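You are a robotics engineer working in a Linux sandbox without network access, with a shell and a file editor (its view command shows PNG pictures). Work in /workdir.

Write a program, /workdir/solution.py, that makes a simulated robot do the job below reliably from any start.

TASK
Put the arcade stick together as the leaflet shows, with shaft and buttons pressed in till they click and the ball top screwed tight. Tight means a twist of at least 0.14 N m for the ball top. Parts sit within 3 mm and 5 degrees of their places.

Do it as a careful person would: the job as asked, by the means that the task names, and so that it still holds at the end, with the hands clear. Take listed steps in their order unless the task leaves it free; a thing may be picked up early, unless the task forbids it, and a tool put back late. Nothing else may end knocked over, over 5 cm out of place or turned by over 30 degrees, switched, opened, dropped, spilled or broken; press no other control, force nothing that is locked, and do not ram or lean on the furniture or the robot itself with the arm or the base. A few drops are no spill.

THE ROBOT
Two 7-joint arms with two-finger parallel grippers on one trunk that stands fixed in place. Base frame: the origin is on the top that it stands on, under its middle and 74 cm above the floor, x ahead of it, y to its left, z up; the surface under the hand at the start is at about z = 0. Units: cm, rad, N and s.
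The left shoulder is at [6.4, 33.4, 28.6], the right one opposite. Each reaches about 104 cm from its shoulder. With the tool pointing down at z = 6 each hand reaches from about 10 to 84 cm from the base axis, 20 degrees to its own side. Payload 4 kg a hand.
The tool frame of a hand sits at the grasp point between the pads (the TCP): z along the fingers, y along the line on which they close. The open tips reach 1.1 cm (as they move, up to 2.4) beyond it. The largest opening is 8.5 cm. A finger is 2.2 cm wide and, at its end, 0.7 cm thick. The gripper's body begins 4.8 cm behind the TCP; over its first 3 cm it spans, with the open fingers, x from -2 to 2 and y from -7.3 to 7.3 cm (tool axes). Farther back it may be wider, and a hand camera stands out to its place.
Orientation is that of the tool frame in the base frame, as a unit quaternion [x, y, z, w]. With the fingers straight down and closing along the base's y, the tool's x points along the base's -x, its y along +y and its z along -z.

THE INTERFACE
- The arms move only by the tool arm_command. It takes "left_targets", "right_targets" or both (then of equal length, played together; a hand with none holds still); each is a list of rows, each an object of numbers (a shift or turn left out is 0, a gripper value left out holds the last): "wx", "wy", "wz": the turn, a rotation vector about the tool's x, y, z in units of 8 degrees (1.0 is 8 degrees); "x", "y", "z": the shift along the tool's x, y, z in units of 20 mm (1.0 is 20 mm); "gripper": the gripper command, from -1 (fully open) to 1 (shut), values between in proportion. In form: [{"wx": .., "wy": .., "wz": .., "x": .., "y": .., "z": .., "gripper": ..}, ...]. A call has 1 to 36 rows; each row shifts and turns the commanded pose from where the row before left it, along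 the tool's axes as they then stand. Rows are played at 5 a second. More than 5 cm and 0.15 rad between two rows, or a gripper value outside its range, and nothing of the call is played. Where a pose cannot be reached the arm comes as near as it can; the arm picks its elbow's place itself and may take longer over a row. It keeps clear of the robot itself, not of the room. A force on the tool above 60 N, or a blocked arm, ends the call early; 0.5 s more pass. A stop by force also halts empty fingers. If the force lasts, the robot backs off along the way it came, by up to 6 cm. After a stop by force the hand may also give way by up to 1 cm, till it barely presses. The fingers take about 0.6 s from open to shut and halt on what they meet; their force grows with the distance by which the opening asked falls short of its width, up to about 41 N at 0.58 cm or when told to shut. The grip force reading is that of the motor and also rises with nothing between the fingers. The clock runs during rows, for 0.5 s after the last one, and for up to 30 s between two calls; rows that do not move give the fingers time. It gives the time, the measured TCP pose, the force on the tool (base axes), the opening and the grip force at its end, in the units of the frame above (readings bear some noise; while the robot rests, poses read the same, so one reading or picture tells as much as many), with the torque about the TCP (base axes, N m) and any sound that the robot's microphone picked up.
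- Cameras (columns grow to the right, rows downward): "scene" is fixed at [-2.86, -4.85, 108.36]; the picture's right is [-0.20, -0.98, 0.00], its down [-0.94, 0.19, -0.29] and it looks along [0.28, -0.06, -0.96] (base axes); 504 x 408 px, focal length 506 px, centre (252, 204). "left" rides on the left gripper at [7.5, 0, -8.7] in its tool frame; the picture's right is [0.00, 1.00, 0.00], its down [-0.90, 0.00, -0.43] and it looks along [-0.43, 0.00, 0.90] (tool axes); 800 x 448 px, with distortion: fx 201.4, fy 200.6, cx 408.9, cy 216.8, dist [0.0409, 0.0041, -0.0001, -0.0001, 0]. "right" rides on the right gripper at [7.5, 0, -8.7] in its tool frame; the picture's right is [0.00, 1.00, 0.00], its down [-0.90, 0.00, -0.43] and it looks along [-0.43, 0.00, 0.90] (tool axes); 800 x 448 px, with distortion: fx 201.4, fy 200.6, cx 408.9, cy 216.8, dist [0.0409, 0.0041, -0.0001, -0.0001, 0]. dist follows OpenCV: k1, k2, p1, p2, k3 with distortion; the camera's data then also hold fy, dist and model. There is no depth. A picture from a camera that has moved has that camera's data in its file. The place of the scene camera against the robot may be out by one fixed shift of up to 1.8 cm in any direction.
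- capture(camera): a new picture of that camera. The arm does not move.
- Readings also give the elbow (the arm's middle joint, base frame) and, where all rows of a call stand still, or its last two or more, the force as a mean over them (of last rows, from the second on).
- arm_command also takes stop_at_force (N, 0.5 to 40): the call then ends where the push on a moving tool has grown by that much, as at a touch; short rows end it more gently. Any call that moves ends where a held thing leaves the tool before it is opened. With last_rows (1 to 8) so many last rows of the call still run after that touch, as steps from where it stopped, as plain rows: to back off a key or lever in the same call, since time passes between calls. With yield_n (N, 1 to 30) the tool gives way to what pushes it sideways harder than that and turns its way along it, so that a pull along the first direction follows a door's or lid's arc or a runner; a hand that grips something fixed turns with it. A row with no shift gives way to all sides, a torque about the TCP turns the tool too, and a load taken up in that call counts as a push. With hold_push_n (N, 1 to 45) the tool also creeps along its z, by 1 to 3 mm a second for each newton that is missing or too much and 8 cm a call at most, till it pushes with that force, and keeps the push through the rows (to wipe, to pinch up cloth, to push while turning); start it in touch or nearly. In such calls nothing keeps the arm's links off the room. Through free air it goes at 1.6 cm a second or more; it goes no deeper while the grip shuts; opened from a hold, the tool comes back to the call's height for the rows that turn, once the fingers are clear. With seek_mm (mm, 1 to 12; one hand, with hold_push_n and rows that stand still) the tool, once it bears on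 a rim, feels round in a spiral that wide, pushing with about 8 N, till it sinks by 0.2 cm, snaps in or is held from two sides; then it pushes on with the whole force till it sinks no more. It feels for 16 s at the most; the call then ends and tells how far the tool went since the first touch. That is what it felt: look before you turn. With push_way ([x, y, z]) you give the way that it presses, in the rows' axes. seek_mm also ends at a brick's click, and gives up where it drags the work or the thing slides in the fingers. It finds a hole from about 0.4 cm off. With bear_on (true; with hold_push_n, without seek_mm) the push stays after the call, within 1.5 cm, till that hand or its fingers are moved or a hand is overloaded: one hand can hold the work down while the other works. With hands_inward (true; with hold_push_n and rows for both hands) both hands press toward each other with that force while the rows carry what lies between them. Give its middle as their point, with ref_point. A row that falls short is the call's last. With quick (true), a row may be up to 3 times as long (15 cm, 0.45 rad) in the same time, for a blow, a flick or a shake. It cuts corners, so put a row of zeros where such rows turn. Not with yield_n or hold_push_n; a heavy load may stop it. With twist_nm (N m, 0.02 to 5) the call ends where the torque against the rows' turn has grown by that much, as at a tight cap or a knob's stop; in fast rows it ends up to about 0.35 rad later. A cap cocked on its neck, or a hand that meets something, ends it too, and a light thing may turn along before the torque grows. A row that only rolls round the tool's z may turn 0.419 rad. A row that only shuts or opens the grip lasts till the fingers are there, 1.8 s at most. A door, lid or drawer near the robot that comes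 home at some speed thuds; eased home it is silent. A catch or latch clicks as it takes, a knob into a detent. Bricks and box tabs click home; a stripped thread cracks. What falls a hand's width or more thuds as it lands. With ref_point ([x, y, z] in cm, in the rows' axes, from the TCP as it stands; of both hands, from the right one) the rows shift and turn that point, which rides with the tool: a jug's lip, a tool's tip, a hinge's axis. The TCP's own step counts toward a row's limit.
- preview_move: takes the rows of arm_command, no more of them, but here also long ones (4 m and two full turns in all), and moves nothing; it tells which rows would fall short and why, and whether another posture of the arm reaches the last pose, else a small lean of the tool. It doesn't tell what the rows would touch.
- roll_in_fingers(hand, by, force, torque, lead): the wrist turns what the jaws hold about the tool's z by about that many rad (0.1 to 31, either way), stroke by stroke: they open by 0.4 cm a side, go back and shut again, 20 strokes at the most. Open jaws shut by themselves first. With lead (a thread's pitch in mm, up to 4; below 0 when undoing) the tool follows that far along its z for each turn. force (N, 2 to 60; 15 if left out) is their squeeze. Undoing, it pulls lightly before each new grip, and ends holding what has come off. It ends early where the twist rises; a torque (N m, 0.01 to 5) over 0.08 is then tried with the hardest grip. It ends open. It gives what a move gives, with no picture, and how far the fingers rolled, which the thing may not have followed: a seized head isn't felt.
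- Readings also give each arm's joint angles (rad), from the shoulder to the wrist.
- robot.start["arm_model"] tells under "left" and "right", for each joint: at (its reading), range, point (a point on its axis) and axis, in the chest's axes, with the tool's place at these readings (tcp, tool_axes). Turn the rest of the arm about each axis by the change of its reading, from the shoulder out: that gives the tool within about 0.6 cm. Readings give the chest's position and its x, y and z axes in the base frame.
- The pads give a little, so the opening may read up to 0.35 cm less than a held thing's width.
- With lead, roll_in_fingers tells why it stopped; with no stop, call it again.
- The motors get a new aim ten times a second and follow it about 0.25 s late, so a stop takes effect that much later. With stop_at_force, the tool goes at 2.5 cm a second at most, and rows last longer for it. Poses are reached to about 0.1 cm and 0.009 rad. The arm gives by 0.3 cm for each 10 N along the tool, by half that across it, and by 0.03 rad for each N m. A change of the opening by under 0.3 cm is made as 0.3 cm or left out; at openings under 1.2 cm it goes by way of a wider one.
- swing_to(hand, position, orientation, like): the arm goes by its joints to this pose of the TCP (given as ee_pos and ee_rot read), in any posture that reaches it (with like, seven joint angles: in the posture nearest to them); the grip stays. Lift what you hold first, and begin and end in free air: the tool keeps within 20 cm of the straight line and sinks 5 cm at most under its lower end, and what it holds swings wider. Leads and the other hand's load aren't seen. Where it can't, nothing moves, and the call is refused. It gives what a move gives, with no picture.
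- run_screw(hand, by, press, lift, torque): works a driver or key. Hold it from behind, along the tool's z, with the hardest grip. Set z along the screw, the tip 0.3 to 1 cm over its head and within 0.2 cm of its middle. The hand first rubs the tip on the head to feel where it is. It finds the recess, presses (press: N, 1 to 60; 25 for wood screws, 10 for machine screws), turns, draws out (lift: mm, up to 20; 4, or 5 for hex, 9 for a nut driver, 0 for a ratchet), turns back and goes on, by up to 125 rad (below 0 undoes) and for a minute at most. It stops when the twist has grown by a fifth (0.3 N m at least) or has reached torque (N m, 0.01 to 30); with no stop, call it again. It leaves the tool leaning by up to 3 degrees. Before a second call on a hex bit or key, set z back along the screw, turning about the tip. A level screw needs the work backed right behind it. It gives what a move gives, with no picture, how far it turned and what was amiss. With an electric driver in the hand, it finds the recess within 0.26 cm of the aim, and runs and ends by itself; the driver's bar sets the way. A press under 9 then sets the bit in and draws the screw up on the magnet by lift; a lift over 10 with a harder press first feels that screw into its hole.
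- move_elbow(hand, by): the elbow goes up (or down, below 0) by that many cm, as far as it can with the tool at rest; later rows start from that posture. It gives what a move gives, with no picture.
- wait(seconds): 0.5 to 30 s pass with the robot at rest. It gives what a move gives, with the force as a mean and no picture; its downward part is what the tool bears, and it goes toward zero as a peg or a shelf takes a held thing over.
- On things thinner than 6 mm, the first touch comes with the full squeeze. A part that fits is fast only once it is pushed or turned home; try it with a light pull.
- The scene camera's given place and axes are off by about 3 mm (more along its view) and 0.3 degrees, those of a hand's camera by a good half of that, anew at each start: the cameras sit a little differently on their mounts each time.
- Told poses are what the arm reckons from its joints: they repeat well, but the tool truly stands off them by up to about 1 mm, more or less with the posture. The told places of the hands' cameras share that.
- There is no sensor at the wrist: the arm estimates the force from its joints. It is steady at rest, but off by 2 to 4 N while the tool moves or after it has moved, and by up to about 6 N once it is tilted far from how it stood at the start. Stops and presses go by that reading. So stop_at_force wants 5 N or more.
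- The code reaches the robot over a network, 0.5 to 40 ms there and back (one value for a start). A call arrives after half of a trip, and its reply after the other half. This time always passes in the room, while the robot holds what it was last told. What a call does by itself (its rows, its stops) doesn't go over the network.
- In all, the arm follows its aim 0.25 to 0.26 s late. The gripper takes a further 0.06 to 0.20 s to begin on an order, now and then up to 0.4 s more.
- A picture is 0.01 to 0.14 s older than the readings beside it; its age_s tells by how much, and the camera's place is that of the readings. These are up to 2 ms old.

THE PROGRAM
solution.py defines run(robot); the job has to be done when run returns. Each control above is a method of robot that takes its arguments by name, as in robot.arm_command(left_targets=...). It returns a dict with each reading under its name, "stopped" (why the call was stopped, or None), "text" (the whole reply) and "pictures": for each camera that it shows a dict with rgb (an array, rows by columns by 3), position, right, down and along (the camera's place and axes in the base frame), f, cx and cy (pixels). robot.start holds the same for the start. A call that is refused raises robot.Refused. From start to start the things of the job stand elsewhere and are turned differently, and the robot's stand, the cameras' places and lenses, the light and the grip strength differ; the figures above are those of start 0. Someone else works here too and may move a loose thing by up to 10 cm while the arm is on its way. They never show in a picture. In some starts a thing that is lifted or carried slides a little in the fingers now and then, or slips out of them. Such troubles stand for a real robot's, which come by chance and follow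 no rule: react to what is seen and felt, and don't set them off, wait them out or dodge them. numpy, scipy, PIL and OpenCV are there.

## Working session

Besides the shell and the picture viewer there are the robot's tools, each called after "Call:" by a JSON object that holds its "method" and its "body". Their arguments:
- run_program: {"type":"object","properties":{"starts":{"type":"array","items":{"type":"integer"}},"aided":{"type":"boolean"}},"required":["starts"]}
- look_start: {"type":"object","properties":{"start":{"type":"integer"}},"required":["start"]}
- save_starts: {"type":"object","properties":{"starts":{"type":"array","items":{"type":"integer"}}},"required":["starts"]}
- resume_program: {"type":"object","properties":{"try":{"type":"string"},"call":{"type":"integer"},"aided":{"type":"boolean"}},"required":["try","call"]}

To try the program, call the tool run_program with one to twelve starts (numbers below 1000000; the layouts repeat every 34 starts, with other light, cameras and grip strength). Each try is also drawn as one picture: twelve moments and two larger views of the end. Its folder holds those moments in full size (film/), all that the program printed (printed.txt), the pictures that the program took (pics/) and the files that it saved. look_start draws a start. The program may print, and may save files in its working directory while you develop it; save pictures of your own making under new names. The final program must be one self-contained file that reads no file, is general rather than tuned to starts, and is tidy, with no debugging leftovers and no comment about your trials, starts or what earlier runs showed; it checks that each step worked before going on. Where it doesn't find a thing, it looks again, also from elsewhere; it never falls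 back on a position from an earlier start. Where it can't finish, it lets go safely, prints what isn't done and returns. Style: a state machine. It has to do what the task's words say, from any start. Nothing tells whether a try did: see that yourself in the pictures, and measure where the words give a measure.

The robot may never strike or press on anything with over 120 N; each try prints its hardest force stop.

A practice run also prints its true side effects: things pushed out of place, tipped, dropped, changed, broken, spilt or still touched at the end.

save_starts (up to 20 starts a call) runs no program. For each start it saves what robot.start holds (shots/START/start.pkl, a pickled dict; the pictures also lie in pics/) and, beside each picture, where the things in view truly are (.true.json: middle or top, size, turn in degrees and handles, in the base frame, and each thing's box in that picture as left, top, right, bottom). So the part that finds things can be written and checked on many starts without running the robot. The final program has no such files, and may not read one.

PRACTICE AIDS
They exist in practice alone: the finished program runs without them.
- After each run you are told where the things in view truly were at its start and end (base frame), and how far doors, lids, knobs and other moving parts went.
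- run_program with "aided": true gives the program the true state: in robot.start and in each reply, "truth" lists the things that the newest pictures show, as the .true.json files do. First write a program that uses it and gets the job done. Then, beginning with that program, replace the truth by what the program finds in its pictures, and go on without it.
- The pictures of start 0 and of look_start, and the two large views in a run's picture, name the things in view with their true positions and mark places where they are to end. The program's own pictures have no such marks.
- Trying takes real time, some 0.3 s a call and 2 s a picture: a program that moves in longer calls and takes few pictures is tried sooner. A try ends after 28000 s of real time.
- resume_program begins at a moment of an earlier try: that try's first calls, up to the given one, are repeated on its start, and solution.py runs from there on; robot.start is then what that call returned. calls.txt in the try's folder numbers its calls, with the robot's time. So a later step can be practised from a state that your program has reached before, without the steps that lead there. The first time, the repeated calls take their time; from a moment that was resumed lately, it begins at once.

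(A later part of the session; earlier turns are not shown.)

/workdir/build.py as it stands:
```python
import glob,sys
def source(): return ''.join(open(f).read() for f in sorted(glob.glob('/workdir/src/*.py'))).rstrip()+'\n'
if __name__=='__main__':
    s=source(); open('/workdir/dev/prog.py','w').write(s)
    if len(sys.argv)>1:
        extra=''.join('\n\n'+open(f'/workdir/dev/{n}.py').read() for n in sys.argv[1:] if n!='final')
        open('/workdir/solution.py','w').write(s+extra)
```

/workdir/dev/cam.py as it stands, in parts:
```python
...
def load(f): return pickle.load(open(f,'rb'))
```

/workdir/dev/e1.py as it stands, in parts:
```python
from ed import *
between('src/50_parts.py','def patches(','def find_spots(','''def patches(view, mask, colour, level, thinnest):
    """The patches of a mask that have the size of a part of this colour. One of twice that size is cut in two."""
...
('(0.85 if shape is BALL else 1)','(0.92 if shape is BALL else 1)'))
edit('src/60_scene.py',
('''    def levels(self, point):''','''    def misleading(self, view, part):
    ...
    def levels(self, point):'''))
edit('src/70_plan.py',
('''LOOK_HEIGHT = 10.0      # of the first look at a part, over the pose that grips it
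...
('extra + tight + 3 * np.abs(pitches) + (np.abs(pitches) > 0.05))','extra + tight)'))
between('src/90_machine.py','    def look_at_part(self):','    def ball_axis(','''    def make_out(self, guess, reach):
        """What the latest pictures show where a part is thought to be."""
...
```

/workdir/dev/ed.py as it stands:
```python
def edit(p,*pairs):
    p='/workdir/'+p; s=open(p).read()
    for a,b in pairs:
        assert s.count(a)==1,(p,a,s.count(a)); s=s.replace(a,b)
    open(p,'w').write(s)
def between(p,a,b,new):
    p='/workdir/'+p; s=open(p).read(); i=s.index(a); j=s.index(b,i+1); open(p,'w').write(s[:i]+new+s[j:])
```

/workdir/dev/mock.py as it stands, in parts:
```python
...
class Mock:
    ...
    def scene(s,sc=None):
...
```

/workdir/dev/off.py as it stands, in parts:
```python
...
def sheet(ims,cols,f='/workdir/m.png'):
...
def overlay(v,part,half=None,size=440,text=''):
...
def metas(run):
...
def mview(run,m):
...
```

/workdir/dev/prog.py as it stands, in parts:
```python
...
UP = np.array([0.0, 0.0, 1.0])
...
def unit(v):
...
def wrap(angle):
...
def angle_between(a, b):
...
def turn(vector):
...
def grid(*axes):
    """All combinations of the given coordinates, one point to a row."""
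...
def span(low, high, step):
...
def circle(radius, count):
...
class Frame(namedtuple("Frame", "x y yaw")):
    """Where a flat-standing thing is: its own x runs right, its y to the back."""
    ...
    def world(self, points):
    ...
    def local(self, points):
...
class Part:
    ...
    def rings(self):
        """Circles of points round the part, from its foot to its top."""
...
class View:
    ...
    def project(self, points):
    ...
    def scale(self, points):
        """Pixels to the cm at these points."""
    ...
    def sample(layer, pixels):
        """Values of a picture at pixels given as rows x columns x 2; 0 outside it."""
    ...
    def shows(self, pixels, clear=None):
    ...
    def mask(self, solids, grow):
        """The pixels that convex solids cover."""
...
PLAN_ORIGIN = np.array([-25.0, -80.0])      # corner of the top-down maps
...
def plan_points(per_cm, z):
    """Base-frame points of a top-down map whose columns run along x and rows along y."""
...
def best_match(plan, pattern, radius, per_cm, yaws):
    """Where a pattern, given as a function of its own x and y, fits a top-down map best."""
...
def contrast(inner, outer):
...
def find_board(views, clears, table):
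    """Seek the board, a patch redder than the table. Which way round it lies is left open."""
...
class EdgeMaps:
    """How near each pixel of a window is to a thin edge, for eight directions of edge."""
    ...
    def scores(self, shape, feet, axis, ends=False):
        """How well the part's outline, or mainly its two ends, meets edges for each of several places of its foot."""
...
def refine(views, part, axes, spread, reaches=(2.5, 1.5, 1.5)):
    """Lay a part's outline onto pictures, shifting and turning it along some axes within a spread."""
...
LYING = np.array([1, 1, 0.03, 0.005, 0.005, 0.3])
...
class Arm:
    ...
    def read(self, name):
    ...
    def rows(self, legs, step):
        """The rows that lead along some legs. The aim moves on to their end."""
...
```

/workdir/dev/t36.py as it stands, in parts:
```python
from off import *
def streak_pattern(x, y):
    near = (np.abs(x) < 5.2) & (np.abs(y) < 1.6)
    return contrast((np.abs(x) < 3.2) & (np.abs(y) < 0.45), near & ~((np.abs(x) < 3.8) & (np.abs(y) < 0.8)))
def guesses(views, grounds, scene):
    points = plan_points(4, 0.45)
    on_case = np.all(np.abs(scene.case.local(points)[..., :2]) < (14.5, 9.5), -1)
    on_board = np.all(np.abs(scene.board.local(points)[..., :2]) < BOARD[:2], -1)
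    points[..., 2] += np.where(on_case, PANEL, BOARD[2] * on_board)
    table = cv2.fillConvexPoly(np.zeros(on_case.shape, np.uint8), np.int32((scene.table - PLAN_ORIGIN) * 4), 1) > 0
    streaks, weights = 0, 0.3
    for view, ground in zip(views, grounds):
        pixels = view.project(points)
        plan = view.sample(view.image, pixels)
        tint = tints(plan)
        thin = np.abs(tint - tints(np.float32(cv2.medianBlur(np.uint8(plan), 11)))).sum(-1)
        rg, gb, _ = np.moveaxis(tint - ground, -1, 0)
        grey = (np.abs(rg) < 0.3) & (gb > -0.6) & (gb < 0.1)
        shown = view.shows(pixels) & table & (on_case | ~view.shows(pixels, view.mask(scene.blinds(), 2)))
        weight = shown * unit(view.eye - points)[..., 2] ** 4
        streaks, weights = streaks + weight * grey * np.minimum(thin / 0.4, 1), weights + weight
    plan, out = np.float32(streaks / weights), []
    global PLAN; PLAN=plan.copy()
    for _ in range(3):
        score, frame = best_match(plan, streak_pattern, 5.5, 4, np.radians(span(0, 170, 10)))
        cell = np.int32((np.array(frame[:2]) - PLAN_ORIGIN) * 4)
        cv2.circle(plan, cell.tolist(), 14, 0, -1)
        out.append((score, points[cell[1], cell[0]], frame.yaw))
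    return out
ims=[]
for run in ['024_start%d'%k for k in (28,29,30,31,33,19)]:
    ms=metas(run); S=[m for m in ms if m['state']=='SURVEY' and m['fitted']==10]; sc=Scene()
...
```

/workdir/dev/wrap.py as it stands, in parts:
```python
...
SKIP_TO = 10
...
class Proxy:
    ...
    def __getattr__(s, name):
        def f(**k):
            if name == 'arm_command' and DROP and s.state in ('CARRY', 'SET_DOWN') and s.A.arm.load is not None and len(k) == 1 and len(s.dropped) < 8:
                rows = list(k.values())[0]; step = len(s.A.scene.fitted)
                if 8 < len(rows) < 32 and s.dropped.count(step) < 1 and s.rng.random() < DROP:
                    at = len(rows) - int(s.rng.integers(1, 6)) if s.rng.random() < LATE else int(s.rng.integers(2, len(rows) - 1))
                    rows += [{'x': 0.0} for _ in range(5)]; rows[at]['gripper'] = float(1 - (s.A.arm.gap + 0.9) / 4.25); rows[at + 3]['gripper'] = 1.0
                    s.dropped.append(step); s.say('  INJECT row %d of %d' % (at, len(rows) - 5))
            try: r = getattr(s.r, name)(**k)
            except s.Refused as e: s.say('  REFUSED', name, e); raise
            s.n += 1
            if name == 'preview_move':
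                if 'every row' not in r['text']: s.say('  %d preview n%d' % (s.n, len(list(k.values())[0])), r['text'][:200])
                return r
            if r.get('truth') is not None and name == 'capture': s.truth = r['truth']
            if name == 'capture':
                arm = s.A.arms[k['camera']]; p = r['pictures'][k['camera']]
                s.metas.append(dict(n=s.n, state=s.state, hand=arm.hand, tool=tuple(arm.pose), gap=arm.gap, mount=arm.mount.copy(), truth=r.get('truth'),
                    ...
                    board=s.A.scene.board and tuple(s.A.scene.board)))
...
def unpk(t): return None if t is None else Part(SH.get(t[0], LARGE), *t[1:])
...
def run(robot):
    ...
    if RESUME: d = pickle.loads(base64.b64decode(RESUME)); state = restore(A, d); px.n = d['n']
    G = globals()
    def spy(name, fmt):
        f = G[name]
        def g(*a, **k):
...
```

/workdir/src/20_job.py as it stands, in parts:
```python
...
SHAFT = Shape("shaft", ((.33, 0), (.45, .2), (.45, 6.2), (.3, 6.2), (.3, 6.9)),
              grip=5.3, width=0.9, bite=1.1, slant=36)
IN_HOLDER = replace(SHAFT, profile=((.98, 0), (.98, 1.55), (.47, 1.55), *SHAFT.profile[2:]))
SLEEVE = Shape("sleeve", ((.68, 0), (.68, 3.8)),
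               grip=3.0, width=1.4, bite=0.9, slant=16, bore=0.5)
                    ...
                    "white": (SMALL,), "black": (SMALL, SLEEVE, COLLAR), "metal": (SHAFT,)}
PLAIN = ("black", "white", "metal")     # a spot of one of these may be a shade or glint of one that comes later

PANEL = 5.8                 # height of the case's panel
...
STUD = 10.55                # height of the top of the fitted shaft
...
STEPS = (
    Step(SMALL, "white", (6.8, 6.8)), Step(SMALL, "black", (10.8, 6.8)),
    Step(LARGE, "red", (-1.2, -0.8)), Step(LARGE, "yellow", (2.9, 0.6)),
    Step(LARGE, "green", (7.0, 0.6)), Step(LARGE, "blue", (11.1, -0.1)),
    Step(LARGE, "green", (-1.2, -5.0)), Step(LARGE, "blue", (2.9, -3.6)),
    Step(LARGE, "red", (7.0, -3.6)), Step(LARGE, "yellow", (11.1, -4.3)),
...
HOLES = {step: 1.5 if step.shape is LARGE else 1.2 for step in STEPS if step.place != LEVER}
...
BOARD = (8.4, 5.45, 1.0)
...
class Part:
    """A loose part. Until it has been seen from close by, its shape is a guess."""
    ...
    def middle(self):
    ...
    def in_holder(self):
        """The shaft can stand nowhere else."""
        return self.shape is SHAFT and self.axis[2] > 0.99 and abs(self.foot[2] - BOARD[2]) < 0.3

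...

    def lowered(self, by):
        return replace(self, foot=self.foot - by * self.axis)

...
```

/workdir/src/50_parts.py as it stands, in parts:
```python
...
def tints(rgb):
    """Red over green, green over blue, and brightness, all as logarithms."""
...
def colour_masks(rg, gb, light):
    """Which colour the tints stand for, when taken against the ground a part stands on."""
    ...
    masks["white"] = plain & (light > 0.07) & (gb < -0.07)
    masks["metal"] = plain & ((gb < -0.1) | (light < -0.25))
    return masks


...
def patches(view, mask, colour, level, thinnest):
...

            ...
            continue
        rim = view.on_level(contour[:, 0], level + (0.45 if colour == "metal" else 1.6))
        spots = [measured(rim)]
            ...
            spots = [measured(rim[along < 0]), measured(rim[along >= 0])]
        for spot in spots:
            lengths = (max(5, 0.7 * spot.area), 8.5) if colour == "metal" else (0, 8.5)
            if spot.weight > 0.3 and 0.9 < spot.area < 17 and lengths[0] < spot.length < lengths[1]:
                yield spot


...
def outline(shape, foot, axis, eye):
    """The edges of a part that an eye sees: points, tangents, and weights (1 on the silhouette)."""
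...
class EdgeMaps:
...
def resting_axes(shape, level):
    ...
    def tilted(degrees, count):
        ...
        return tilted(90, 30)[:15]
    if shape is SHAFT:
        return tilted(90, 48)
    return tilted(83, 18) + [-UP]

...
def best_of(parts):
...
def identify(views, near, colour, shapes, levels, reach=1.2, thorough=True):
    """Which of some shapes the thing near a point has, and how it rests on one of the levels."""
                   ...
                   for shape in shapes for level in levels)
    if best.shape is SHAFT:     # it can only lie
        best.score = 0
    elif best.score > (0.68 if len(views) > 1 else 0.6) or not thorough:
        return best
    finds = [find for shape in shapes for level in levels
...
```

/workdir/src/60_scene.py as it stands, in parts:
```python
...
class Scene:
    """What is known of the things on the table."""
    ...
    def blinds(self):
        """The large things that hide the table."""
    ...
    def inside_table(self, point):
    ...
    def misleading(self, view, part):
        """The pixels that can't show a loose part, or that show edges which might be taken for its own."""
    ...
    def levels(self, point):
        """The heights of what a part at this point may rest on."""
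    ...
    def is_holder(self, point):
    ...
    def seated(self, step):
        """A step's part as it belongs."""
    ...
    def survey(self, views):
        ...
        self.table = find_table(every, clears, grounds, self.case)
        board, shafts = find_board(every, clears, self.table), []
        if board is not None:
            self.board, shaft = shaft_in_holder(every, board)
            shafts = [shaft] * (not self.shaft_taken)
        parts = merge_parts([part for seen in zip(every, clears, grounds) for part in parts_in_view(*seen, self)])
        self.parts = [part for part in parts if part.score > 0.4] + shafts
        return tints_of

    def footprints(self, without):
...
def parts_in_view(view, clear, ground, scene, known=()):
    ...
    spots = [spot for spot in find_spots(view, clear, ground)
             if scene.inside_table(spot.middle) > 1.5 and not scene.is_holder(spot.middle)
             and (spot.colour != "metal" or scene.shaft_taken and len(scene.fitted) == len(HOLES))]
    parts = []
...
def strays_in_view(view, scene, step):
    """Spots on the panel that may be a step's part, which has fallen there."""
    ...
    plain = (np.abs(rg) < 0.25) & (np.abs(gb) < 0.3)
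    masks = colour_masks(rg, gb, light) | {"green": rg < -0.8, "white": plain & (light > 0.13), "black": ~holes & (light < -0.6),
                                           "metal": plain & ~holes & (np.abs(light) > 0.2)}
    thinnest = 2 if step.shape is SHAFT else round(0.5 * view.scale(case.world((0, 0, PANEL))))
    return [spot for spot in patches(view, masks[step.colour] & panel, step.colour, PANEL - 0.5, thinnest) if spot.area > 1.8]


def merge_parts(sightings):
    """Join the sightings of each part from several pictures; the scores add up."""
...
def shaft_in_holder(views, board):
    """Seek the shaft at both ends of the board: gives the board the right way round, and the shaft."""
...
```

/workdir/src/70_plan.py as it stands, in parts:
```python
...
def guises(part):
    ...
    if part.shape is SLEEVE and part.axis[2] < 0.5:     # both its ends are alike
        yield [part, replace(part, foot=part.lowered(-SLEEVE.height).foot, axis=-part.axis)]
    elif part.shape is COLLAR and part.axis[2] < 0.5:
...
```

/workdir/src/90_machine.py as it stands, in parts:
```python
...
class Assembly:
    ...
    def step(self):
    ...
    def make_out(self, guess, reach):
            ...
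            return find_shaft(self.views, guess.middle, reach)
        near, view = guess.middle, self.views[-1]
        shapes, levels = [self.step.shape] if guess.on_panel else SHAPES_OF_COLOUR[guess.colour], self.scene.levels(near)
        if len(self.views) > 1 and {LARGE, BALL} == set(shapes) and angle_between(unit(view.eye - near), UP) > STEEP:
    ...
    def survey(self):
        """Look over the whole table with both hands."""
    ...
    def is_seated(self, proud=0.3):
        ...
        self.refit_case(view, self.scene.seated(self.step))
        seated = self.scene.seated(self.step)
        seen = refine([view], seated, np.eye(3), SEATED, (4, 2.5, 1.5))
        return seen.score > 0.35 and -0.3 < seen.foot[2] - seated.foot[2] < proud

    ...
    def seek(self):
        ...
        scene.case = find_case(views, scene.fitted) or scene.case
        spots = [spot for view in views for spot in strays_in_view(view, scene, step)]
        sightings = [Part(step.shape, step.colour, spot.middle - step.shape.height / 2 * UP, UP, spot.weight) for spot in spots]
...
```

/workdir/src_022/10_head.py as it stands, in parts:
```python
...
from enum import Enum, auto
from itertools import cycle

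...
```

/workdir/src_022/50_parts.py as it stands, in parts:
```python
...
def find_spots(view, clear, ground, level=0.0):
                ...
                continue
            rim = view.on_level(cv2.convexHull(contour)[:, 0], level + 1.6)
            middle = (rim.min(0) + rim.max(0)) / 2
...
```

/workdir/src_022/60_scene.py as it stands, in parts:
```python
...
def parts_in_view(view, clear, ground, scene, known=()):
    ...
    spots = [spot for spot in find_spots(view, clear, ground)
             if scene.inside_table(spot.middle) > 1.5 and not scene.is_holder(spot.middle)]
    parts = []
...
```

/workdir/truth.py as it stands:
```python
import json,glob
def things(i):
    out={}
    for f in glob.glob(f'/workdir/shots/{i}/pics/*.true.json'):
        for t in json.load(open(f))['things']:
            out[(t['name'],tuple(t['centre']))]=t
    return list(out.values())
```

```bash
cd /workdir/dev; python - <<'E'
s=open('t36.py').read()
i=s.index('def streak_pattern'); j=s.index('def guesses')
s=s[:i]+'''def streak_pattern(x, y):
    x, y = np.abs(x), np.abs(y)
    streak = (x < 3.2) & (y < 0.45)
    return contrast(streak, (x < 3.2) & (y > 0.8) & (y < 1.6)) + contrast(streak, (x > 3.9) & (x < 5.4) & (y < 0.6)) - streak / streak.sum()
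'''+s[j:]
s=s.replace("    streaks, weights = 0, 0.3","    table = cv2.erode(np.uint8(table), np.ones((21, 21), np.uint8)) > 0\n    streaks, weights = 0, 0.3")
s=s.replace("for _ in range(3)","for _ in range(4)")
open('t36.py','w').write(s)
E
python t36.py
```

```text
start28 [40.3 23.9  0.5] 0.29 d0.6 [41. 24.] | 0.27 d33.2 [22. -4.] | 0.28 d27.8 [22.  3.] | 0.25 d22.8 [22. 10.] 1.4s
start28 [40.3 23.9  0.5] 0.30 d0.4 [40. 24.] | 0.28 d26.8 [40. -2.] | 0.26 d17.7 [55. 34.] | 0.25 d29.4 [46. -5.] 1.4s
start30 [35.8 15.7  1.5] 0.48 d0.2 [36. 16.] | 0.23 d23.3 [13. 13.] | 0.21 d32.1 [ 32. -16.] | 0.20 d28.1 [ 32. -12.] 1.4s
start30 [35.8 15.7  1.5] 0.44 d0.2 [36. 16.] | 0.31 d31.9 [ 31. -16.] | 0.29 d28.7 [ 40. -12.] | 0.29 d35.4 [ 26. -18.] 1.4s
start31 [44.5 19.6  1.1] 0.48 d0.7 [45. 20.] | 0.35 d31.0 [22. -2.] | 0.45 d36.0 [22. -9.] | 0.37 d42.1 [ 22. -16.] 1.4s
start33 [33.9 19.5  0.5] 0.41 d0.2 [34. 20.] | 0.29 d31.5 [ 22. -10.] | 0.36 d24.9 [22. -2.] | 0.33 d19.2 [22.  4.] 1.4s
start33 [33.9 19.5  0.5] 0.34 d0.5 [34. 20.] | 0.33 d30.7 [ 31. -10.] | 0.29 d28.1 [40. -7.] | 0.25 d26.7 [32. -6.] 1.4s
start19 [31.5 -5.   6.3] 0.38 d0.0 [32. -5.] | 0.21 d58.0 [ 44. -61.] | 0.20 d18.9 [ 22. -20.] | 0.25 d13.6 [ 22. -13.] 1.4s
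start19 [31.5 -5.   6.3] 0.43 d0.3 [31. -5.] | 0.31 d8.3 [ 30. -13.] | 0.37 d12.3 [ 32. -17.] | 0.32 d16.3 [ 32. -21.] 1.4s
```

```bash
cd /workdir/dev; cat > e2.py <<'E'
from ed import *
edit('src/20_job.py',('''PLAIN = ("black", "white", "metal")     # a spot of one of these may be a shade or glint of one that comes later''',
'''PLAIN = ("black", "white")      # a spot of one of these may be a shade or glint of one that comes later'''),
('''        """The shaft can stand nowhere else."""
''',''))
edit('src/50_parts.py',
('''    masks["metal"] = plain & ((gb < -0.1) | (light < -0.25))
''',''),
('level + (0.45 if colour == "metal" else 1.6))','level + 1.6)'),
('''        for spot in spots:
            lengths = (max(5, 0.7 * spot.area), 8.5) if colour == "metal" else (0, 8.5)
            if spot.weight > 0.3 and 0.9 < spot.area < 17 and lengths[0] < spot.length < lengths[1]:
                yield spot
''','''        yield from (spot for spot in spots if spot.weight > 0.3 and 0.9 < spot.area < 17 and spot.length < 8.5)
'''),
('''    if best.shape is SHAFT:     # it can only lie
        best.score = 0
    elif best.score > (0.68 if len(views) > 1 else 0.6) or not thorough:
''','''    if best.shape is not SHAFT and best.score > (0.68 if len(views) > 1 else 0.6) or not thorough:
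'''))
edit('src/60_scene.py',
('''             if scene.inside_table(spot.middle) > 1.5 and not scene.is_holder(spot.middle)
             and (spot.colour != "metal" or scene.shaft_taken and len(scene.fitted) == len(HOLES))]''',
'''             if scene.inside_table(spot.middle) > 1.5 and not scene.is_holder(spot.middle)]'''),
('''    masks = colour_masks(rg, gb, light) | {"green": rg < -0.8, "white": plain & (light > 0.13), "black": ~holes & (light < -0.6),
                                           "metal": plain & ~holes & (np.abs(light) > 0.2)}
    thinnest = 2 if step.shape is SHAFT else round(0.5 * view.scale(case.world((0, 0, PANEL))))
''','''    masks = colour_masks(rg, gb, light)
    masks.update(green=rg < -0.8, white=plain & (light > 0.13), black=~holes & (light < -0.6))
    thinnest = round(0.5 * view.scale(case.world((0, 0, PANEL))))
'''),
('''        board, shafts = find_board(every, clears, self.table), []
        if board is not None:
            self.board, shaft = shaft_in_holder(every, board)
            shafts = [shaft] * (not self.shaft_taken)
''','''        board, shafts = find_board(every, clears, self.table), []
        if board is not None:
            self.board, shaft = shaft_in_holder(every, board)
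            shafts = [shaft] * (not self.shaft_taken)
        if self.shaft_taken and len(self.fitted) == len(HOLES):
            shafts = list(lying_shafts(every, clears, grounds, self))
'''),
('''def merge_parts(''','''def streak_pattern(x, y):
    x, y = np.abs(x), np.abs(y)
    streak, beyond = (x < 3.2) & (y < 0.45), (x > 3.9) & (x < 5.4) & (y < 0.6)
    return contrast(streak, (x < 3.2) & (y > 0.8) & (y < 1.6)) - beyond / beyond.sum()


def lying_shafts(views, clears, grounds, scene):
    """The three grey streaks on table, board and panel that look most like the shaft after a fall."""
    points = plan_points(4, SHAFT.radius)
    on_case = np.all(np.abs(scene.case.local(points)[..., :2]) < (14.5, 9.5), -1)
    on_board = np.all(np.abs(scene.board.local(points)[..., :2]) < BOARD[:2], -1)
    points[..., 2] += np.where(on_case, PANEL, BOARD[2] * on_board)
    table = cv2.fillConvexPoly(np.zeros(on_case.shape, np.uint8), np.int32((scene.table - PLAN_ORIGIN) * 4), 1)
    table, streaks, weights = cv2.erode(table, np.ones((21, 21), np.uint8)), 0, 0.3
    for view, clear, ground in zip(views, clears, grounds):
        pixels = view.project(points)
        plan = view.sample(view.image, pixels)
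        thin = np.abs(tints(plan) - tints(cv2.medianBlur(np.uint8(plan), 11))).sum(-1)
        rg, gb, _ = np.moveaxis(tints(plan) - ground, -1, 0)
        grey = (np.abs(rg) < 0.3) & (gb > -0.6) & (gb < 0.1)
        shown = np.where(on_case, view.shows(pixels), view.shows(pixels, clear))
        weight = table * shown * unit(view.eye - points)[..., 2] ** 4
        streaks, weights = streaks + weight * grey * np.minimum(thin / 0.4, 1), weights + weight
    plan = np.float32(streaks / weights)
    for _ in range(3):
        score, frame = best_match(plan, streak_pattern, 5.5, 4, np.radians(span(0, 170, 10)))
        x, y = np.rint((np.array(frame[:2]) - PLAN_ORIGIN) * 4).astype(int).tolist()
        cv2.circle(plan, (x, y), 14, 0, -1)
        axis = turn(frame.yaw * UP)[:, 0]
        yield Part(SHAFT, "metal", points[y, x] - axis * SHAFT.height / 2, axis, score)


def merge_parts('''))
edit('src/90_machine.py',
('''        spots = [spot for view in views for spot in strays_in_view(view, scene, step)]''',
'''        spots = [spot for view in views if step.shape is not SHAFT for spot in strays_in_view(view, scene, step)]'''),
('''-0.3 < seen.foot[2] - seated.foot[2] < proud''','''-0.3 - slack < seen.foot[2] - seated.foot[2] < proud + slack'''),
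('''        seated = self.scene.seated(self.step)
''','''        seated, slack = self.scene.seated(self.step), 0.3 * (self.step.mouth == STUD)
'''))
edit('dev/wrap.py',("    G = globals()\n","    G = globals(); pe = panel_edges; G['panel_edges'] = lambda fitted: pe(fitted[SKIP_TO:])\n"),
("rows += [{'x': 0.0} for _ in range(5)];","del rows[at + 2:]; rows += [{'x': 0.0} for _ in range(5)];"))
E
python e2.py; cat > t37.py <<'E'
from off import *
rng=np.random.default_rng(0)
for run in ['024_start%d'%k for k in (28,29,30,31,33,19)]:
    ms=[m for m in metas(run) if m['fitted']==10 and m['state'] in('INSPECT','AIM') and m['part'][0]=='shaft'][2:16]; sc=Scene(); out=[]
    for m in ms:
        sc.case=Frame(*m['case']); sc.board=Frame(*m['board']); g=unpk(m['part']); T=[t for t in m['truth'] if 'lever' in t['name']]
        v=mview(run,m); true=T and np.linalg.norm(g.middle[:2]-T[0]['centre'][:2])<5
        near=np.array(T[0]['centre'])+np.r_[rng.normal(0,1,2),0] if true else g.middle
        v.clear&=~sc.misleading(v,replace(g,foot=near,axis=np.array([1.,0,0])))
        p=identify([v],near,'metal',[SHAFT],sc.levels(near),3)
        if true: t=T[0]; out.append('%s s%.2f e%.1f a%.0f t%.0f/%d'%(m['state'][0],p.score,np.linalg.norm(p.middle-t['centre']),np.degrees(np.arctan2(p.axis[1],p.axis[0])),np.degrees(angle_between(p.axis,UP)),t['tilt']))
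        else: out.append('F%.2f'%p.score)
    print(run[4:],', '.join(out))
E
python t37.py
```

```text
start28 F0.49, F0.58, F0.62, F0.52, F0.80, F0.82, F0.54, F0.48, F0.50
start29 I s0.63 e0.8 a40 t90/90, A s0.59 e0.7 a-137 t90/90, A s0.52 e0.7 a-135 t90/90, I s0.73 e0.6 a140 t0/0, A s0.79 e0.3 a85 t0/0
start30 F0.39, F0.62, F0.70
start31 F0.74, I s0.63 e1.3 a-24 t90/104, A s0.68 e3.6 a93 t90/104, I s0.88 e0.1 a103 t90/90, A s0.79 e0.1 a103 t90/90, A s0.79 e0.7 a-77 t89/90, A s0.52 e0.6 a99 t90/90, A s0.65 e0.3 a-78 t90/90, I s0.71 e4.0 a57 t0/90, A s0.49 e4.1 a-68 t0/90, I s0.85 e0.1 a118 t90/90, A s0.57 e0.2 a118 t90/90, I s0.84 e0.1 a120 t90/90, A s0.60 e0.6 a-58 t90/90
start33 F0.45, F0.49, F0.41, F0.41, F0.58, F0.36, F0.61, F0.32
start19 F0.53, F0.44, F0.36, I s0.64 e0.1 a-132 t90/90, A s0.46 e3.6 a116 t0/90, A s0.61 e0.2 a-131 t90/90, A s0.51 e0.1 a-135 t90/90, F0.69, F0.59, I s0.82 e0.1 a-118 t90/90, A s0.87 e0.1 a-118 t90/90, I s0.85 e0.2 a145 t0/0, A s0.00 e2.7 a0 t0/0, A s0.89 e0.2 a-43 t0/0
```

```bash
cd /workdir/dev; cat > t38.py <<'E'
from off import *
D=[]
for run in ['024_start%d'%k for k in (29,31,19)]:
    for m in [m for m in metas(run) if m['fitted']==10 and m['state'] in('INSPECT','AIM') and m['part'][0]=='shaft'][2:]:
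        T=[t for t in m['truth'] if 'lever' in t['name']]
        if T and T[0]['tilt']>60 and np.linalg.norm(unpk(m['part']).middle[:2]-T[0]['centre'][:2])<5: D.append((run,m,T[0]))
pickle.dump(D,open('shaft.pkl','wb')); print(len(D), D[0][2])
ims=[]
for run,m,t in D[:16:2]+D[-8::2]:
    v=mview(run,m); pts=np.array(t['centre'])+grid(span(-5,5,.05)[:200],span(-5,5,.05)[:200],[0]).reshape(200,200,3)
    plan=v.sample(v.image,v.project(pts)); thin=np.abs(tints(plan)-tints(cv2.medianBlur(np.uint8(plan),55))).sum(-1)
    ims+=[np.uint8(plan[...,::-1]),np.uint8(np.dstack([np.minimum(thin/.5,1)*255]*3))]
sheet(ims,6)
E
python t38.py
```

```text
47 {'name': 'lever shaft', 'centre': [29.9, 3.5, 6.3], 'size': [0.9, 0.9, 6.9], 'yaw': 132.0, 'tilt': 90, 'foot_top_z': [5.7, 6.8]}
```

View /workdir/m.png

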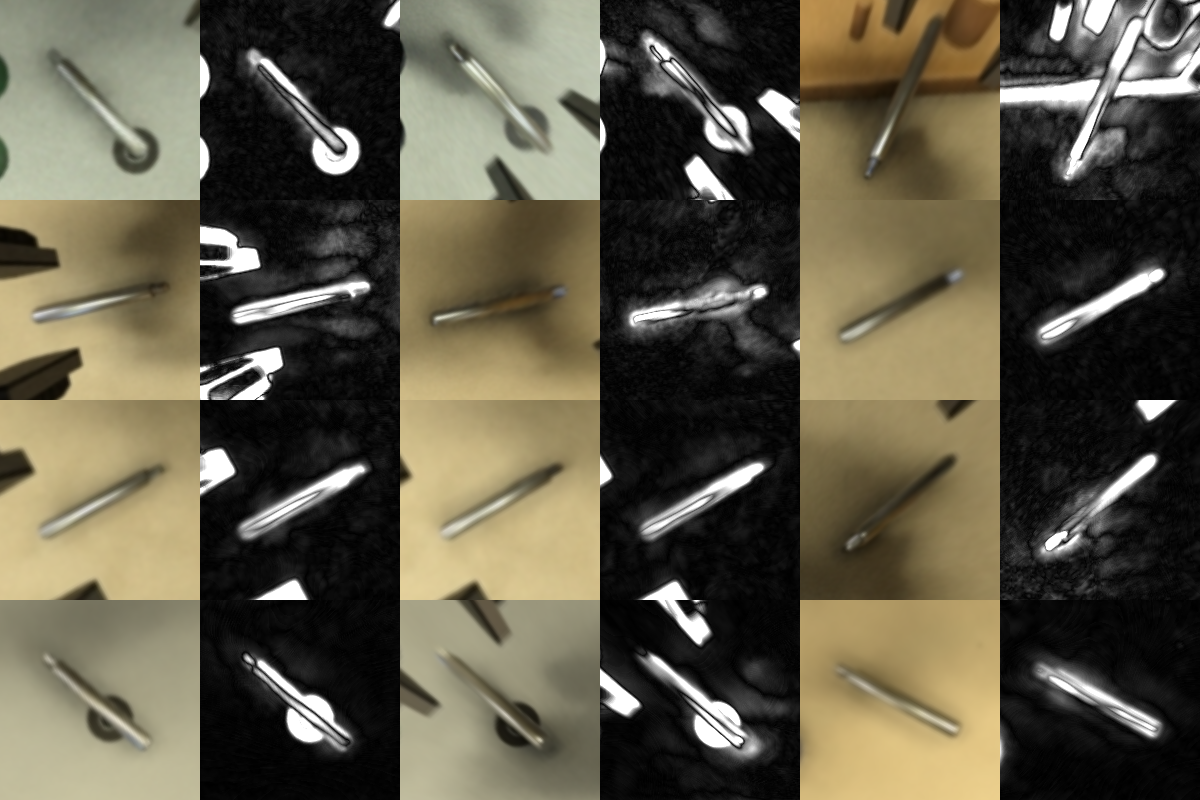

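```bash
cd /workdir/dev; cat > t39.py <<'E'
from off import *
D=pickle.load(open('shaft.pkl','rb')); rng=np.random.default_rng(0)
def pat(x,y):
    y=np.abs(y); streak=(np.abs(x)<3.4)&(y<0.45); beyond=(np.abs(x)>3.6)&(np.abs(x)<5)&(y<0.6)
    return contrast(streak,(np.abs(x)<3.4)&(y>0.7)&(y<1.5))-0.6*beyond/beyond.sum()
res={}
for run,m,t in D:
    v=mview(run,m); c=np.array(t['centre']); near=c+np.r_[rng.normal(0,1,2),0]; near[2]=0.45 if c[2]<2 else 6.25
    pts=near+np.dstack(np.meshgrid(span(-8,8,.1),span(-8,8,.1))+(np.zeros((161,161)),)); px=v.project(pts)
    plan=v.sample(v.image,px); thin=np.minimum(np.abs(tints(plan)-tints(cv2.medianBlur(np.uint8(plan),27))).sum(-1)/.4,1)*v.shows(px)
    s,f=best_match(np.float32(thin),pat,5.5,10,np.radians(span(0,177,3))); mid=near+np.r_[np.array(f[:2])-PLAN_ORIGIN-8,0]; ax=turn(f.yaw*UP)[:,0]
    fits=[]
    for a in (ax,-ax):
        p=Part(SHAFT,'metal',mid-a*3.45,a); maps=EdgeMaps(v,mid,6)
        feet=p.foot+grid(span(-.5,.5,.06),span(-.18,.18,.06),[0])@np.array([a,np.cross(UP,a),UP]); sc=maps.scores(SHAFT,feet,a); 
        q=refine([v],replace(p,foot=feet[sc.argmax()]),np.eye(3),LYING*(.2,.2,1,1,1,.1),(1.5,1.5)); fits.append((sc.max(),q.score))
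    # width of the ends
    def w(sg): 
        q=mid+grid(sg*span(2.85,3.3,.05),span(-.6,.6,.05),[0])@np.array([ax,np.cross(UP,ax),UP]); return v.sample(np.float32(thin),((q-near)[None,:,:2]+8)*10).mean()
    hd=np.degrees(f.yaw); key=(run[9:],round(t['yaw']/8)*8)
    res.setdefault(key,[]).append('%s%.2f e%.1f h%.0f %+.0f %+.0f %+.0f'%(m['state'][0],s,np.linalg.norm((mid-c)[:2]),hd,100*(fits[0][0]-fits[1][0]),100*(fits[0][1]-fits[1][1]),100*(w(-1)-w(1))))
for k,r in res.items(): print(k,' | '.join(r[:6]))
E
python t39.py
```

```text
('29', 128) I0.44 e7.6 h96 -4 -4 -10 | A0.38 e1.2 h30 -3 +1 -26 | A0.56 e8.2 h93 +1 -4 -3
('31', 168) I0.44 e3.8 h90 +4 +4 +12 | A0.46 e5.9 h93 +0 -10 +5
('31', 16) I0.74 e0.1 h102 +3 +9 +7 | A0.61 e0.0 h105 -1 +12 +10 | A0.60 e0.6 h105 +2 +3 +15 | A0.46 e0.3 h102 +0 -3 +17 | A0.66 e0.3 h105 -1 +6 +5
('31', 32) I0.73 e0.2 h120 +3 +3 +8 | A0.58 e0.1 h120 +4 +5 -5
('31', -152) I0.70 e0.1 h120 +0 +7 +8 | A0.61 e0.1 h120 +2 +12 -3 | I0.71 e0.1 h120 -1 +9 +12 | A0.50 e0.0 h123 -0 +1 +2 | I0.74 e0.1 h120 -0 +11 +8 | A0.60 e0.1 h123 +2 -8 -0
('31', -136) I0.72 e0.2 h135 +4 +3 +14 | A0.46 e0.3 h138 -1 +9 -5
('31', -144) I0.65 e0.1 h123 -1 +7 -2 | A0.60 e0.2 h126 +1 -6 -6 | A0.39 e0.5 h126 +1 +4 +12 | A0.53 e0.1 h126 -1 +0 -3
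('31', 40) I0.71 e0.1 h132 -5 -10 -14 | I0.55 e0.3 h135 +1 +1 +4 | A0.49 e0.2 h132 -1 +1 +11 | A0.62 e0.3 h129 -2 -6 -10
('19', 136) I0.49 e7.3 h174 -3 -2 +37 | A0.49 e0.2 h51 -2 -4 -9 | A0.52 e8.5 h81 -0 -2 +7 | A0.48 e0.2 h51 -0 -10 -9
('19', 152) I0.64 e0.1 h60 -2 -5 -14 | A0.66 e0.1 h63 -3 -7 -1
```

```bash
cd /workdir/dev; cat > e3.py <<'E'
from ed import *
between('src/60_scene.py','def streak_pattern(','def merge_parts(','''def streak_pattern(x, y):
    x, y = np.abs(x), np.abs(y)
    streak, beyond = (x < 3.3) & (y < 0.45), (x > 3.8) & (x < 5.2) & (y < 0.6)
    return contrast(streak, (x < 3.3) & (y > 0.75) & (y < 1.55)) - 0.8 * beyond / beyond.sum()


def lying_shafts(views, grounds, scene, near, radius, per_cm):
    """The thin grey streaks round a point that look most like the fallen shaft, which is too shiny to have an outline."""
    steps = span(-radius, radius, 1 / per_cm)
    points = grid(near[0] + steps, near[1] + steps, [SHAFT.radius]).reshape(len(steps), -1, 3).swapaxes(0, 1)
    on_case = np.all(np.abs(scene.case.local(points)[..., :2]) < (14.5, 9.5), -1)
    on_board = np.all(np.abs(scene.board.local(points)[..., :2]) < BOARD[:2], -1)
    points[..., 2] += np.where(on_case, PANEL, BOARD[2] * on_board)
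    corners = scene.table + 4 * unit(scene.table.mean(0) - scene.table) - points[0, 0, :2]
    table = cv2.fillConvexPoly(np.zeros(on_case.shape, np.uint8), np.int32(corners * per_cm), 1)
    streaks, weights = 0, 0.03 * len(views)
    for view, ground in zip(views, grounds):
        pixels = view.project(points)
        plan = view.sample(view.image, pixels)
        thin = np.abs(tints(plan) - tints(cv2.medianBlur(np.uint8(plan), int(2.7 * per_cm) | 1))).sum(-1)
        rg, gb, _ = np.moveaxis(tints(plan) - ground, -1, 0)
        grey = (np.abs(rg) < 0.3) & (gb > -0.6) & (gb < 0.15)
        shown = view.shows(pixels) & (on_case | ~view.shows(pixels, view.mask(scene.blinds(), 2)))
        weight = table * shown * unit(view.eye - points)[..., 2] ** 4
        streaks, weights = streaks + weight * grey * np.minimum(thin / 0.4, 1), weights + weight
    plan = np.float32(streaks / weights)
    while True:
        score, frame = best_match(plan, streak_pattern, 5.5, per_cm, np.radians(span(0, 175, 5)))
        x, y = np.rint((np.array(frame[:2]) - PLAN_ORIGIN) * per_cm).astype(int).tolist()
        cv2.circle(plan, (x, y), round(3.5 * per_cm), 0, -1)
        axis = turn(frame.yaw * UP)[:, 0]
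        yield Part(SHAFT, "metal", points[y, x] - axis * SHAFT.height / 2, axis, score)


def find_fallen_shaft(views, ground, scene, guess):
    """Place the shaft from close by, and tell its two ends apart."""
    if guess.axis[2] > 0.99:
        standing = identify(views, guess.middle, "metal", [SHAFT], scene.levels(guess.middle), thorough=False)
        if standing.score > 0.65:
            return standing
    shaft = next(lying_shafts(views, [ground] * len(views), scene, guess.middle, 7.5, 10))
    fits = [refine(views, way, np.eye(3), LYING * (0.2, 0.2, 1, 1, 1, 0.1)) for way in (shaft, shaft.reversed())]
    return replace(best_of(fits), score=shaft.score + 0.15)


''')
edit('src/60_scene.py',('shafts = list(lying_shafts(every, clears, grounds, self))','shafts = list(islice(lying_shafts(every, grounds, self, self.table.mean(0), 70, 4), 3))'))
edit('src/10_head.py',('import cycle','import cycle, islice'))
edit('src/20_job.py',('''    def lowered(self, by):''','''    def reversed(self):
        return replace(self, foot=self.foot + self.axis * self.shape.height, axis=-self.axis)

    def lowered(self, by):'''),('bite=1.1, slant=36','bite=1.1, slant=60'))
edit('src/70_plan.py',('replace(part, foot=part.lowered(-SLEEVE.height).foot, axis=-part.axis)','part.reversed()'))
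edit('src/50_parts.py',('''    if best.shape is not SHAFT and best.score >''','''    if best.score >'''),('''    if shape is SHAFT:
        return tilted(90, 48)
''',''))
edit('src/90_machine.py',('''        near, view = guess.middle, self.views[-1]
''','''        if guess.shape is SHAFT:
            return find_fallen_shaft(self.views, self.arm.ground, self.scene, guess)
        near, view = guess.middle, self.views[-1]
'''))
E
python e3.py; cat > t39.py <<'E'
from off import *
D=pickle.load(open('shaft.pkl','rb')); rng=np.random.default_rng(0); res={}; scs={}; prev=None
for run,m,t in D:
    if run not in scs:
        sc=Scene(); g=metas(run)[:8]; sc.survey(tuple([mview(run,m) for m in g if m['hand']==h] for h in ('left','right'))); scs[run]=sc
    sc=scs[run]; sc.case=Frame(*m['case']); v=mview(run,m); c=np.array(t['centre']); near=c+np.r_[rng.normal(0,1,2),0]
    vs=[prev,v] if m['state']=='AIM' else [v]; prev=v
    p=find_fallen_shaft(vs,m['ground'],sc,Part(SHAFT,'metal',near-(3.45,0,0),np.array([1.,0,0])))
    res.setdefault((run[9:],round(c[0]/2),round(c[1]/2)),[]).append('%s%.2f e%.1f h%.0f'%(m['state'][0],p.score,np.linalg.norm((p.middle-c)[:2]),np.degrees(np.arctan2(p.axis[1],p.axis[0]))))
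for k,r in res.items(): print(k,' | '.join(r[:8]))
for run in ['024_start%d'%k for k in (28,30,31,33,19)]:
    ms=metas(run); S=[m for m in ms if m['state']=='SURVEY' and m['fitted']==10]; sc=Scene(); sc.fitted=list(STEPS[:10]); sc.shaft_taken=True; o=[]
    for i in range(0,min(len(S)-7,16),8):
        g=S[i:i+8]; sc.survey(tuple([mview(run,m) for m in g if m['hand']==h] for h in ('left','right')))
        c=np.array([t for m in g for t in m['truth'] if 'lever' in t['name']][0]['centre']); o.append(['%.2f d%.1f'%(p.score,np.linalg.norm(p.middle-c)) for p in sc.parts[-3:]])
    for m in [m for m in ms if m['fitted']==10 and m['state']=='INSPECT'][1:6]:
        g=unpk(m['part'])
        if np.linalg.norm(g.middle-c)>9 and run[9:] in('28','30','33'): o.append('F%.2f'%find_fallen_shaft([mview(run,m)],m['ground'],sc,g).score)
    print(run,o)
E
python t39.py
```

```text
('29', 15, 2) I0.56 e7.2 h97 | A0.54 e7.3 h-79 | A0.38 e5.4 h170
('31', 22, 10) I0.72 e0.1 h156 | A0.64 e0.1 h159
('31', 23, 18) I0.84 e0.1 h102 | A0.78 e0.1 h103 | A0.63 e0.2 h103 | A0.47 e0.4 h105 | A0.58 e0.4 h104 | I0.82 e0.1 h-50 | I0.54 e0.4 h134 | A0.50 e0.4 h-47
('31', 14, 18) I0.86 e0.3 h119 | A0.79 e0.2 h119 | I0.83 e0.1 h119 | A0.79 e0.1 h119 | I0.83 e0.0 h120 | A0.76 e0.0 h-61 | I0.85 e0.3 h135 | A0.74 e0.3 h136
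('19', 16, -2) I0.60 e0.1 h-131 | A0.62 e0.1 h50 | A0.62 e0.1 h-131 | A0.61 e0.2 h-131
('19', 22, -26) I0.78 e0.1 h-119 | A0.76 e0.1 h-118
024_start28 [['0.33 d0.6', '0.30 d33.4', '0.34 d27.6'], ['0.40 d28.8', '0.50 d21.8', '0.41 d15.0'], 'F0.60', 'F0.36', 'F0.48', 'F0.62', 'F0.34']
024_start30 [[], ['0.39 d34.5', '0.46 d34.5', '0.36 d0.4'], 'F0.32', 'F0.35', 'F0.38']
024_start31 [['0.45 d31.0', '0.45 d0.7', '0.44 d36.1']]
024_start33 [['0.40 d0.5', '0.31 d15.4', '0.32 d20.6'], ['0.34 d0.2', '0.32 d30.7', '0.29 d34.1'], 'F0.60', 'F0.47', 'F0.51', 'F0.41']
024_start19 [['0.38 d0.0', '0.22 d11.6', '0.26 d11.3'], ['0.43 d0.6', '0.34 d11.0', '0.31 d8.3']]
```

```bash
cd /workdir/dev; cat > t40.py <<'E'
from off import *
ims=[]
for run,lo,hi in (('024_start28',1,6),('024_start33',1,6),('024_start29',2,4)):
    ms=metas(run); sc=Scene(); g=ms[:8]; sc.survey(tuple([mview(run,m) for m in g if m['hand']==h] for h in ('left','right')))
    for m in [m for m in ms if m['fitted']==10 and m['state'] in('INSPECT',)+(('AIM',) if '29' in run else ())][lo:hi]:
        v=mview(run,m); p=find_fallen_shaft([v],m['ground'],sc,replace(unpk(m['part']),axis=np.array([1.,0,0])))
        if p.score>.42: ims.append(overlay(v,p,half=7*v.scale(p.middle),size=240,text='%s %.2f'%(run[9:],p.score)))
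sheet(ims[:10],5)
E
python t40.py
```

```text
(no output)
```

View /workdir/m.png

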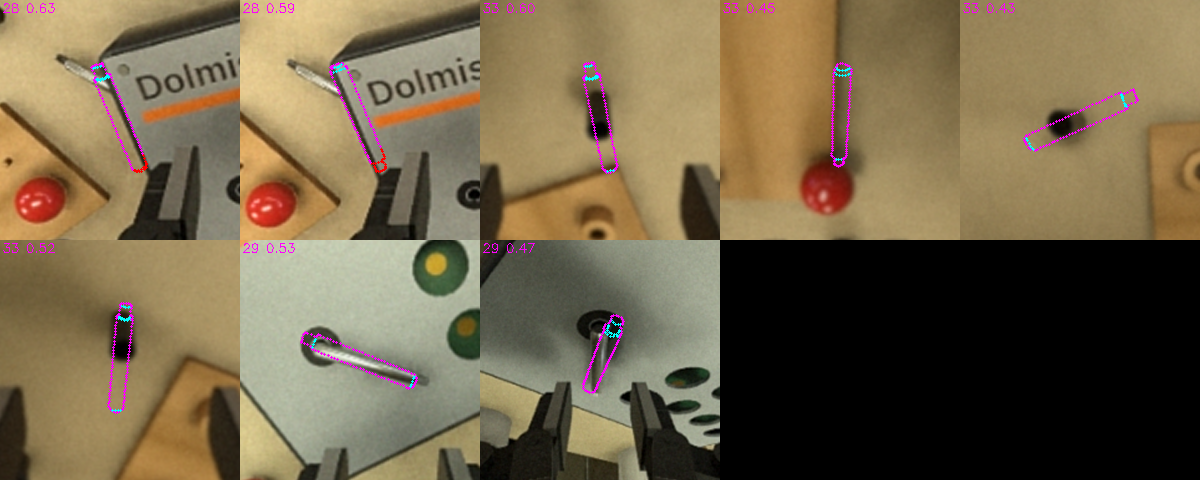

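```bash
cd /workdir/dev; python - <<'E'
from ed import *
edit('src/60_scene.py',('< (14.5, 9.5), -1)','< (14, 9), -1)'),
('''        shown = view.shows(pixels) & (on_case | ~view.shows(pixels, view.mask(scene.blinds(), 2)))
''','''        shown = view.shows(pixels, view.clear & ~view.mask(others, 3))
        shown &= on_case | ~view.shows(pixels, view.mask(scene.blinds(), round(0.4 * view.scale(near))))
'''),
('''    streaks, weights = 0, 0.03 * len(views)
''','''    others = [np.concatenate(part.rings()) for part in scene.parts if part.shape is not SHAFT]
    streaks, weights = 0, 0.03 * len(views)
'''),
('''        if self.shaft_taken and len(self.fitted) == len(HOLES):
            shafts = list(islice(lying_shafts(every, grounds, self, self.table.mean(0), 70, 4), 3))
''',''),
('''        return tints_of
''','''        if self.shaft_taken and len(self.fitted) == len(HOLES):
            self.parts += islice(lying_shafts(every, grounds, self, np.r_[self.table.mean(0), 0], 70, 4), 3)
        return tints_of
'''),
('round(0.4 * view.scale(near))','3'))
E
python t39.py
```

```text
('29', 15, 2) I0.53 e0.8 h37 | A0.52 e0.8 h-152 | A0.38 e5.4 h170
('31', 22, 10) I0.72 e0.1 h156 | A0.64 e0.1 h159
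('31', 23, 18) I0.84 e0.1 h102 | A0.78 e0.1 h103 | A0.63 e0.2 h103 | A0.47 e0.4 h105 | A0.58 e0.4 h104 | I0.82 e0.1 h-50 | I0.54 e0.4 h134 | A0.50 e0.4 h-47
('31', 14, 18) I0.86 e0.3 h119 | A0.79 e0.2 h119 | I0.83 e0.1 h119 | A0.79 e0.1 h119 | I0.83 e0.0 h120 | A0.76 e0.0 h-61 | I0.85 e0.3 h135 | A0.74 e0.3 h136
('19', 16, -2) I0.60 e0.1 h-131 | A0.62 e0.1 h50 | A0.62 e0.1 h-131 | A0.61 e0.2 h-131
('19', 22, -26) I0.78 e0.1 h-119 | A0.76 e0.1 h-118
024_start28 [['0.34 d0.6', '0.27 d33.8', '0.30 d28.0'], ['0.29 d2.0', '0.28 d26.8', '0.26 d23.8'], 'F0.39', 'F0.36', 'F0.48', 'F0.40', 'F0.34']
024_start30 [[], ['0.35 d0.5', '0.31 d31.9', '0.31 d28.7'], 'F0.32', 'F0.35', 'F0.38']
024_start31 [['0.45 d0.7', '0.34 d31.2', '0.36 d36.3']]
024_start33 [['0.42 d0.2', '0.34 d28.1', '0.27 d7.8'], ['0.33 d0.5', '0.33 d30.7', '0.27 d7.6'], 'F0.49', 'F0.33', 'F0.47', 'F0.41']
024_start19 [['0.38 d0.0', '0.23 d10.9', '0.26 d9.1'], ['0.43 d0.6', '0.34 d11.0', '0.31 d8.3']]
```

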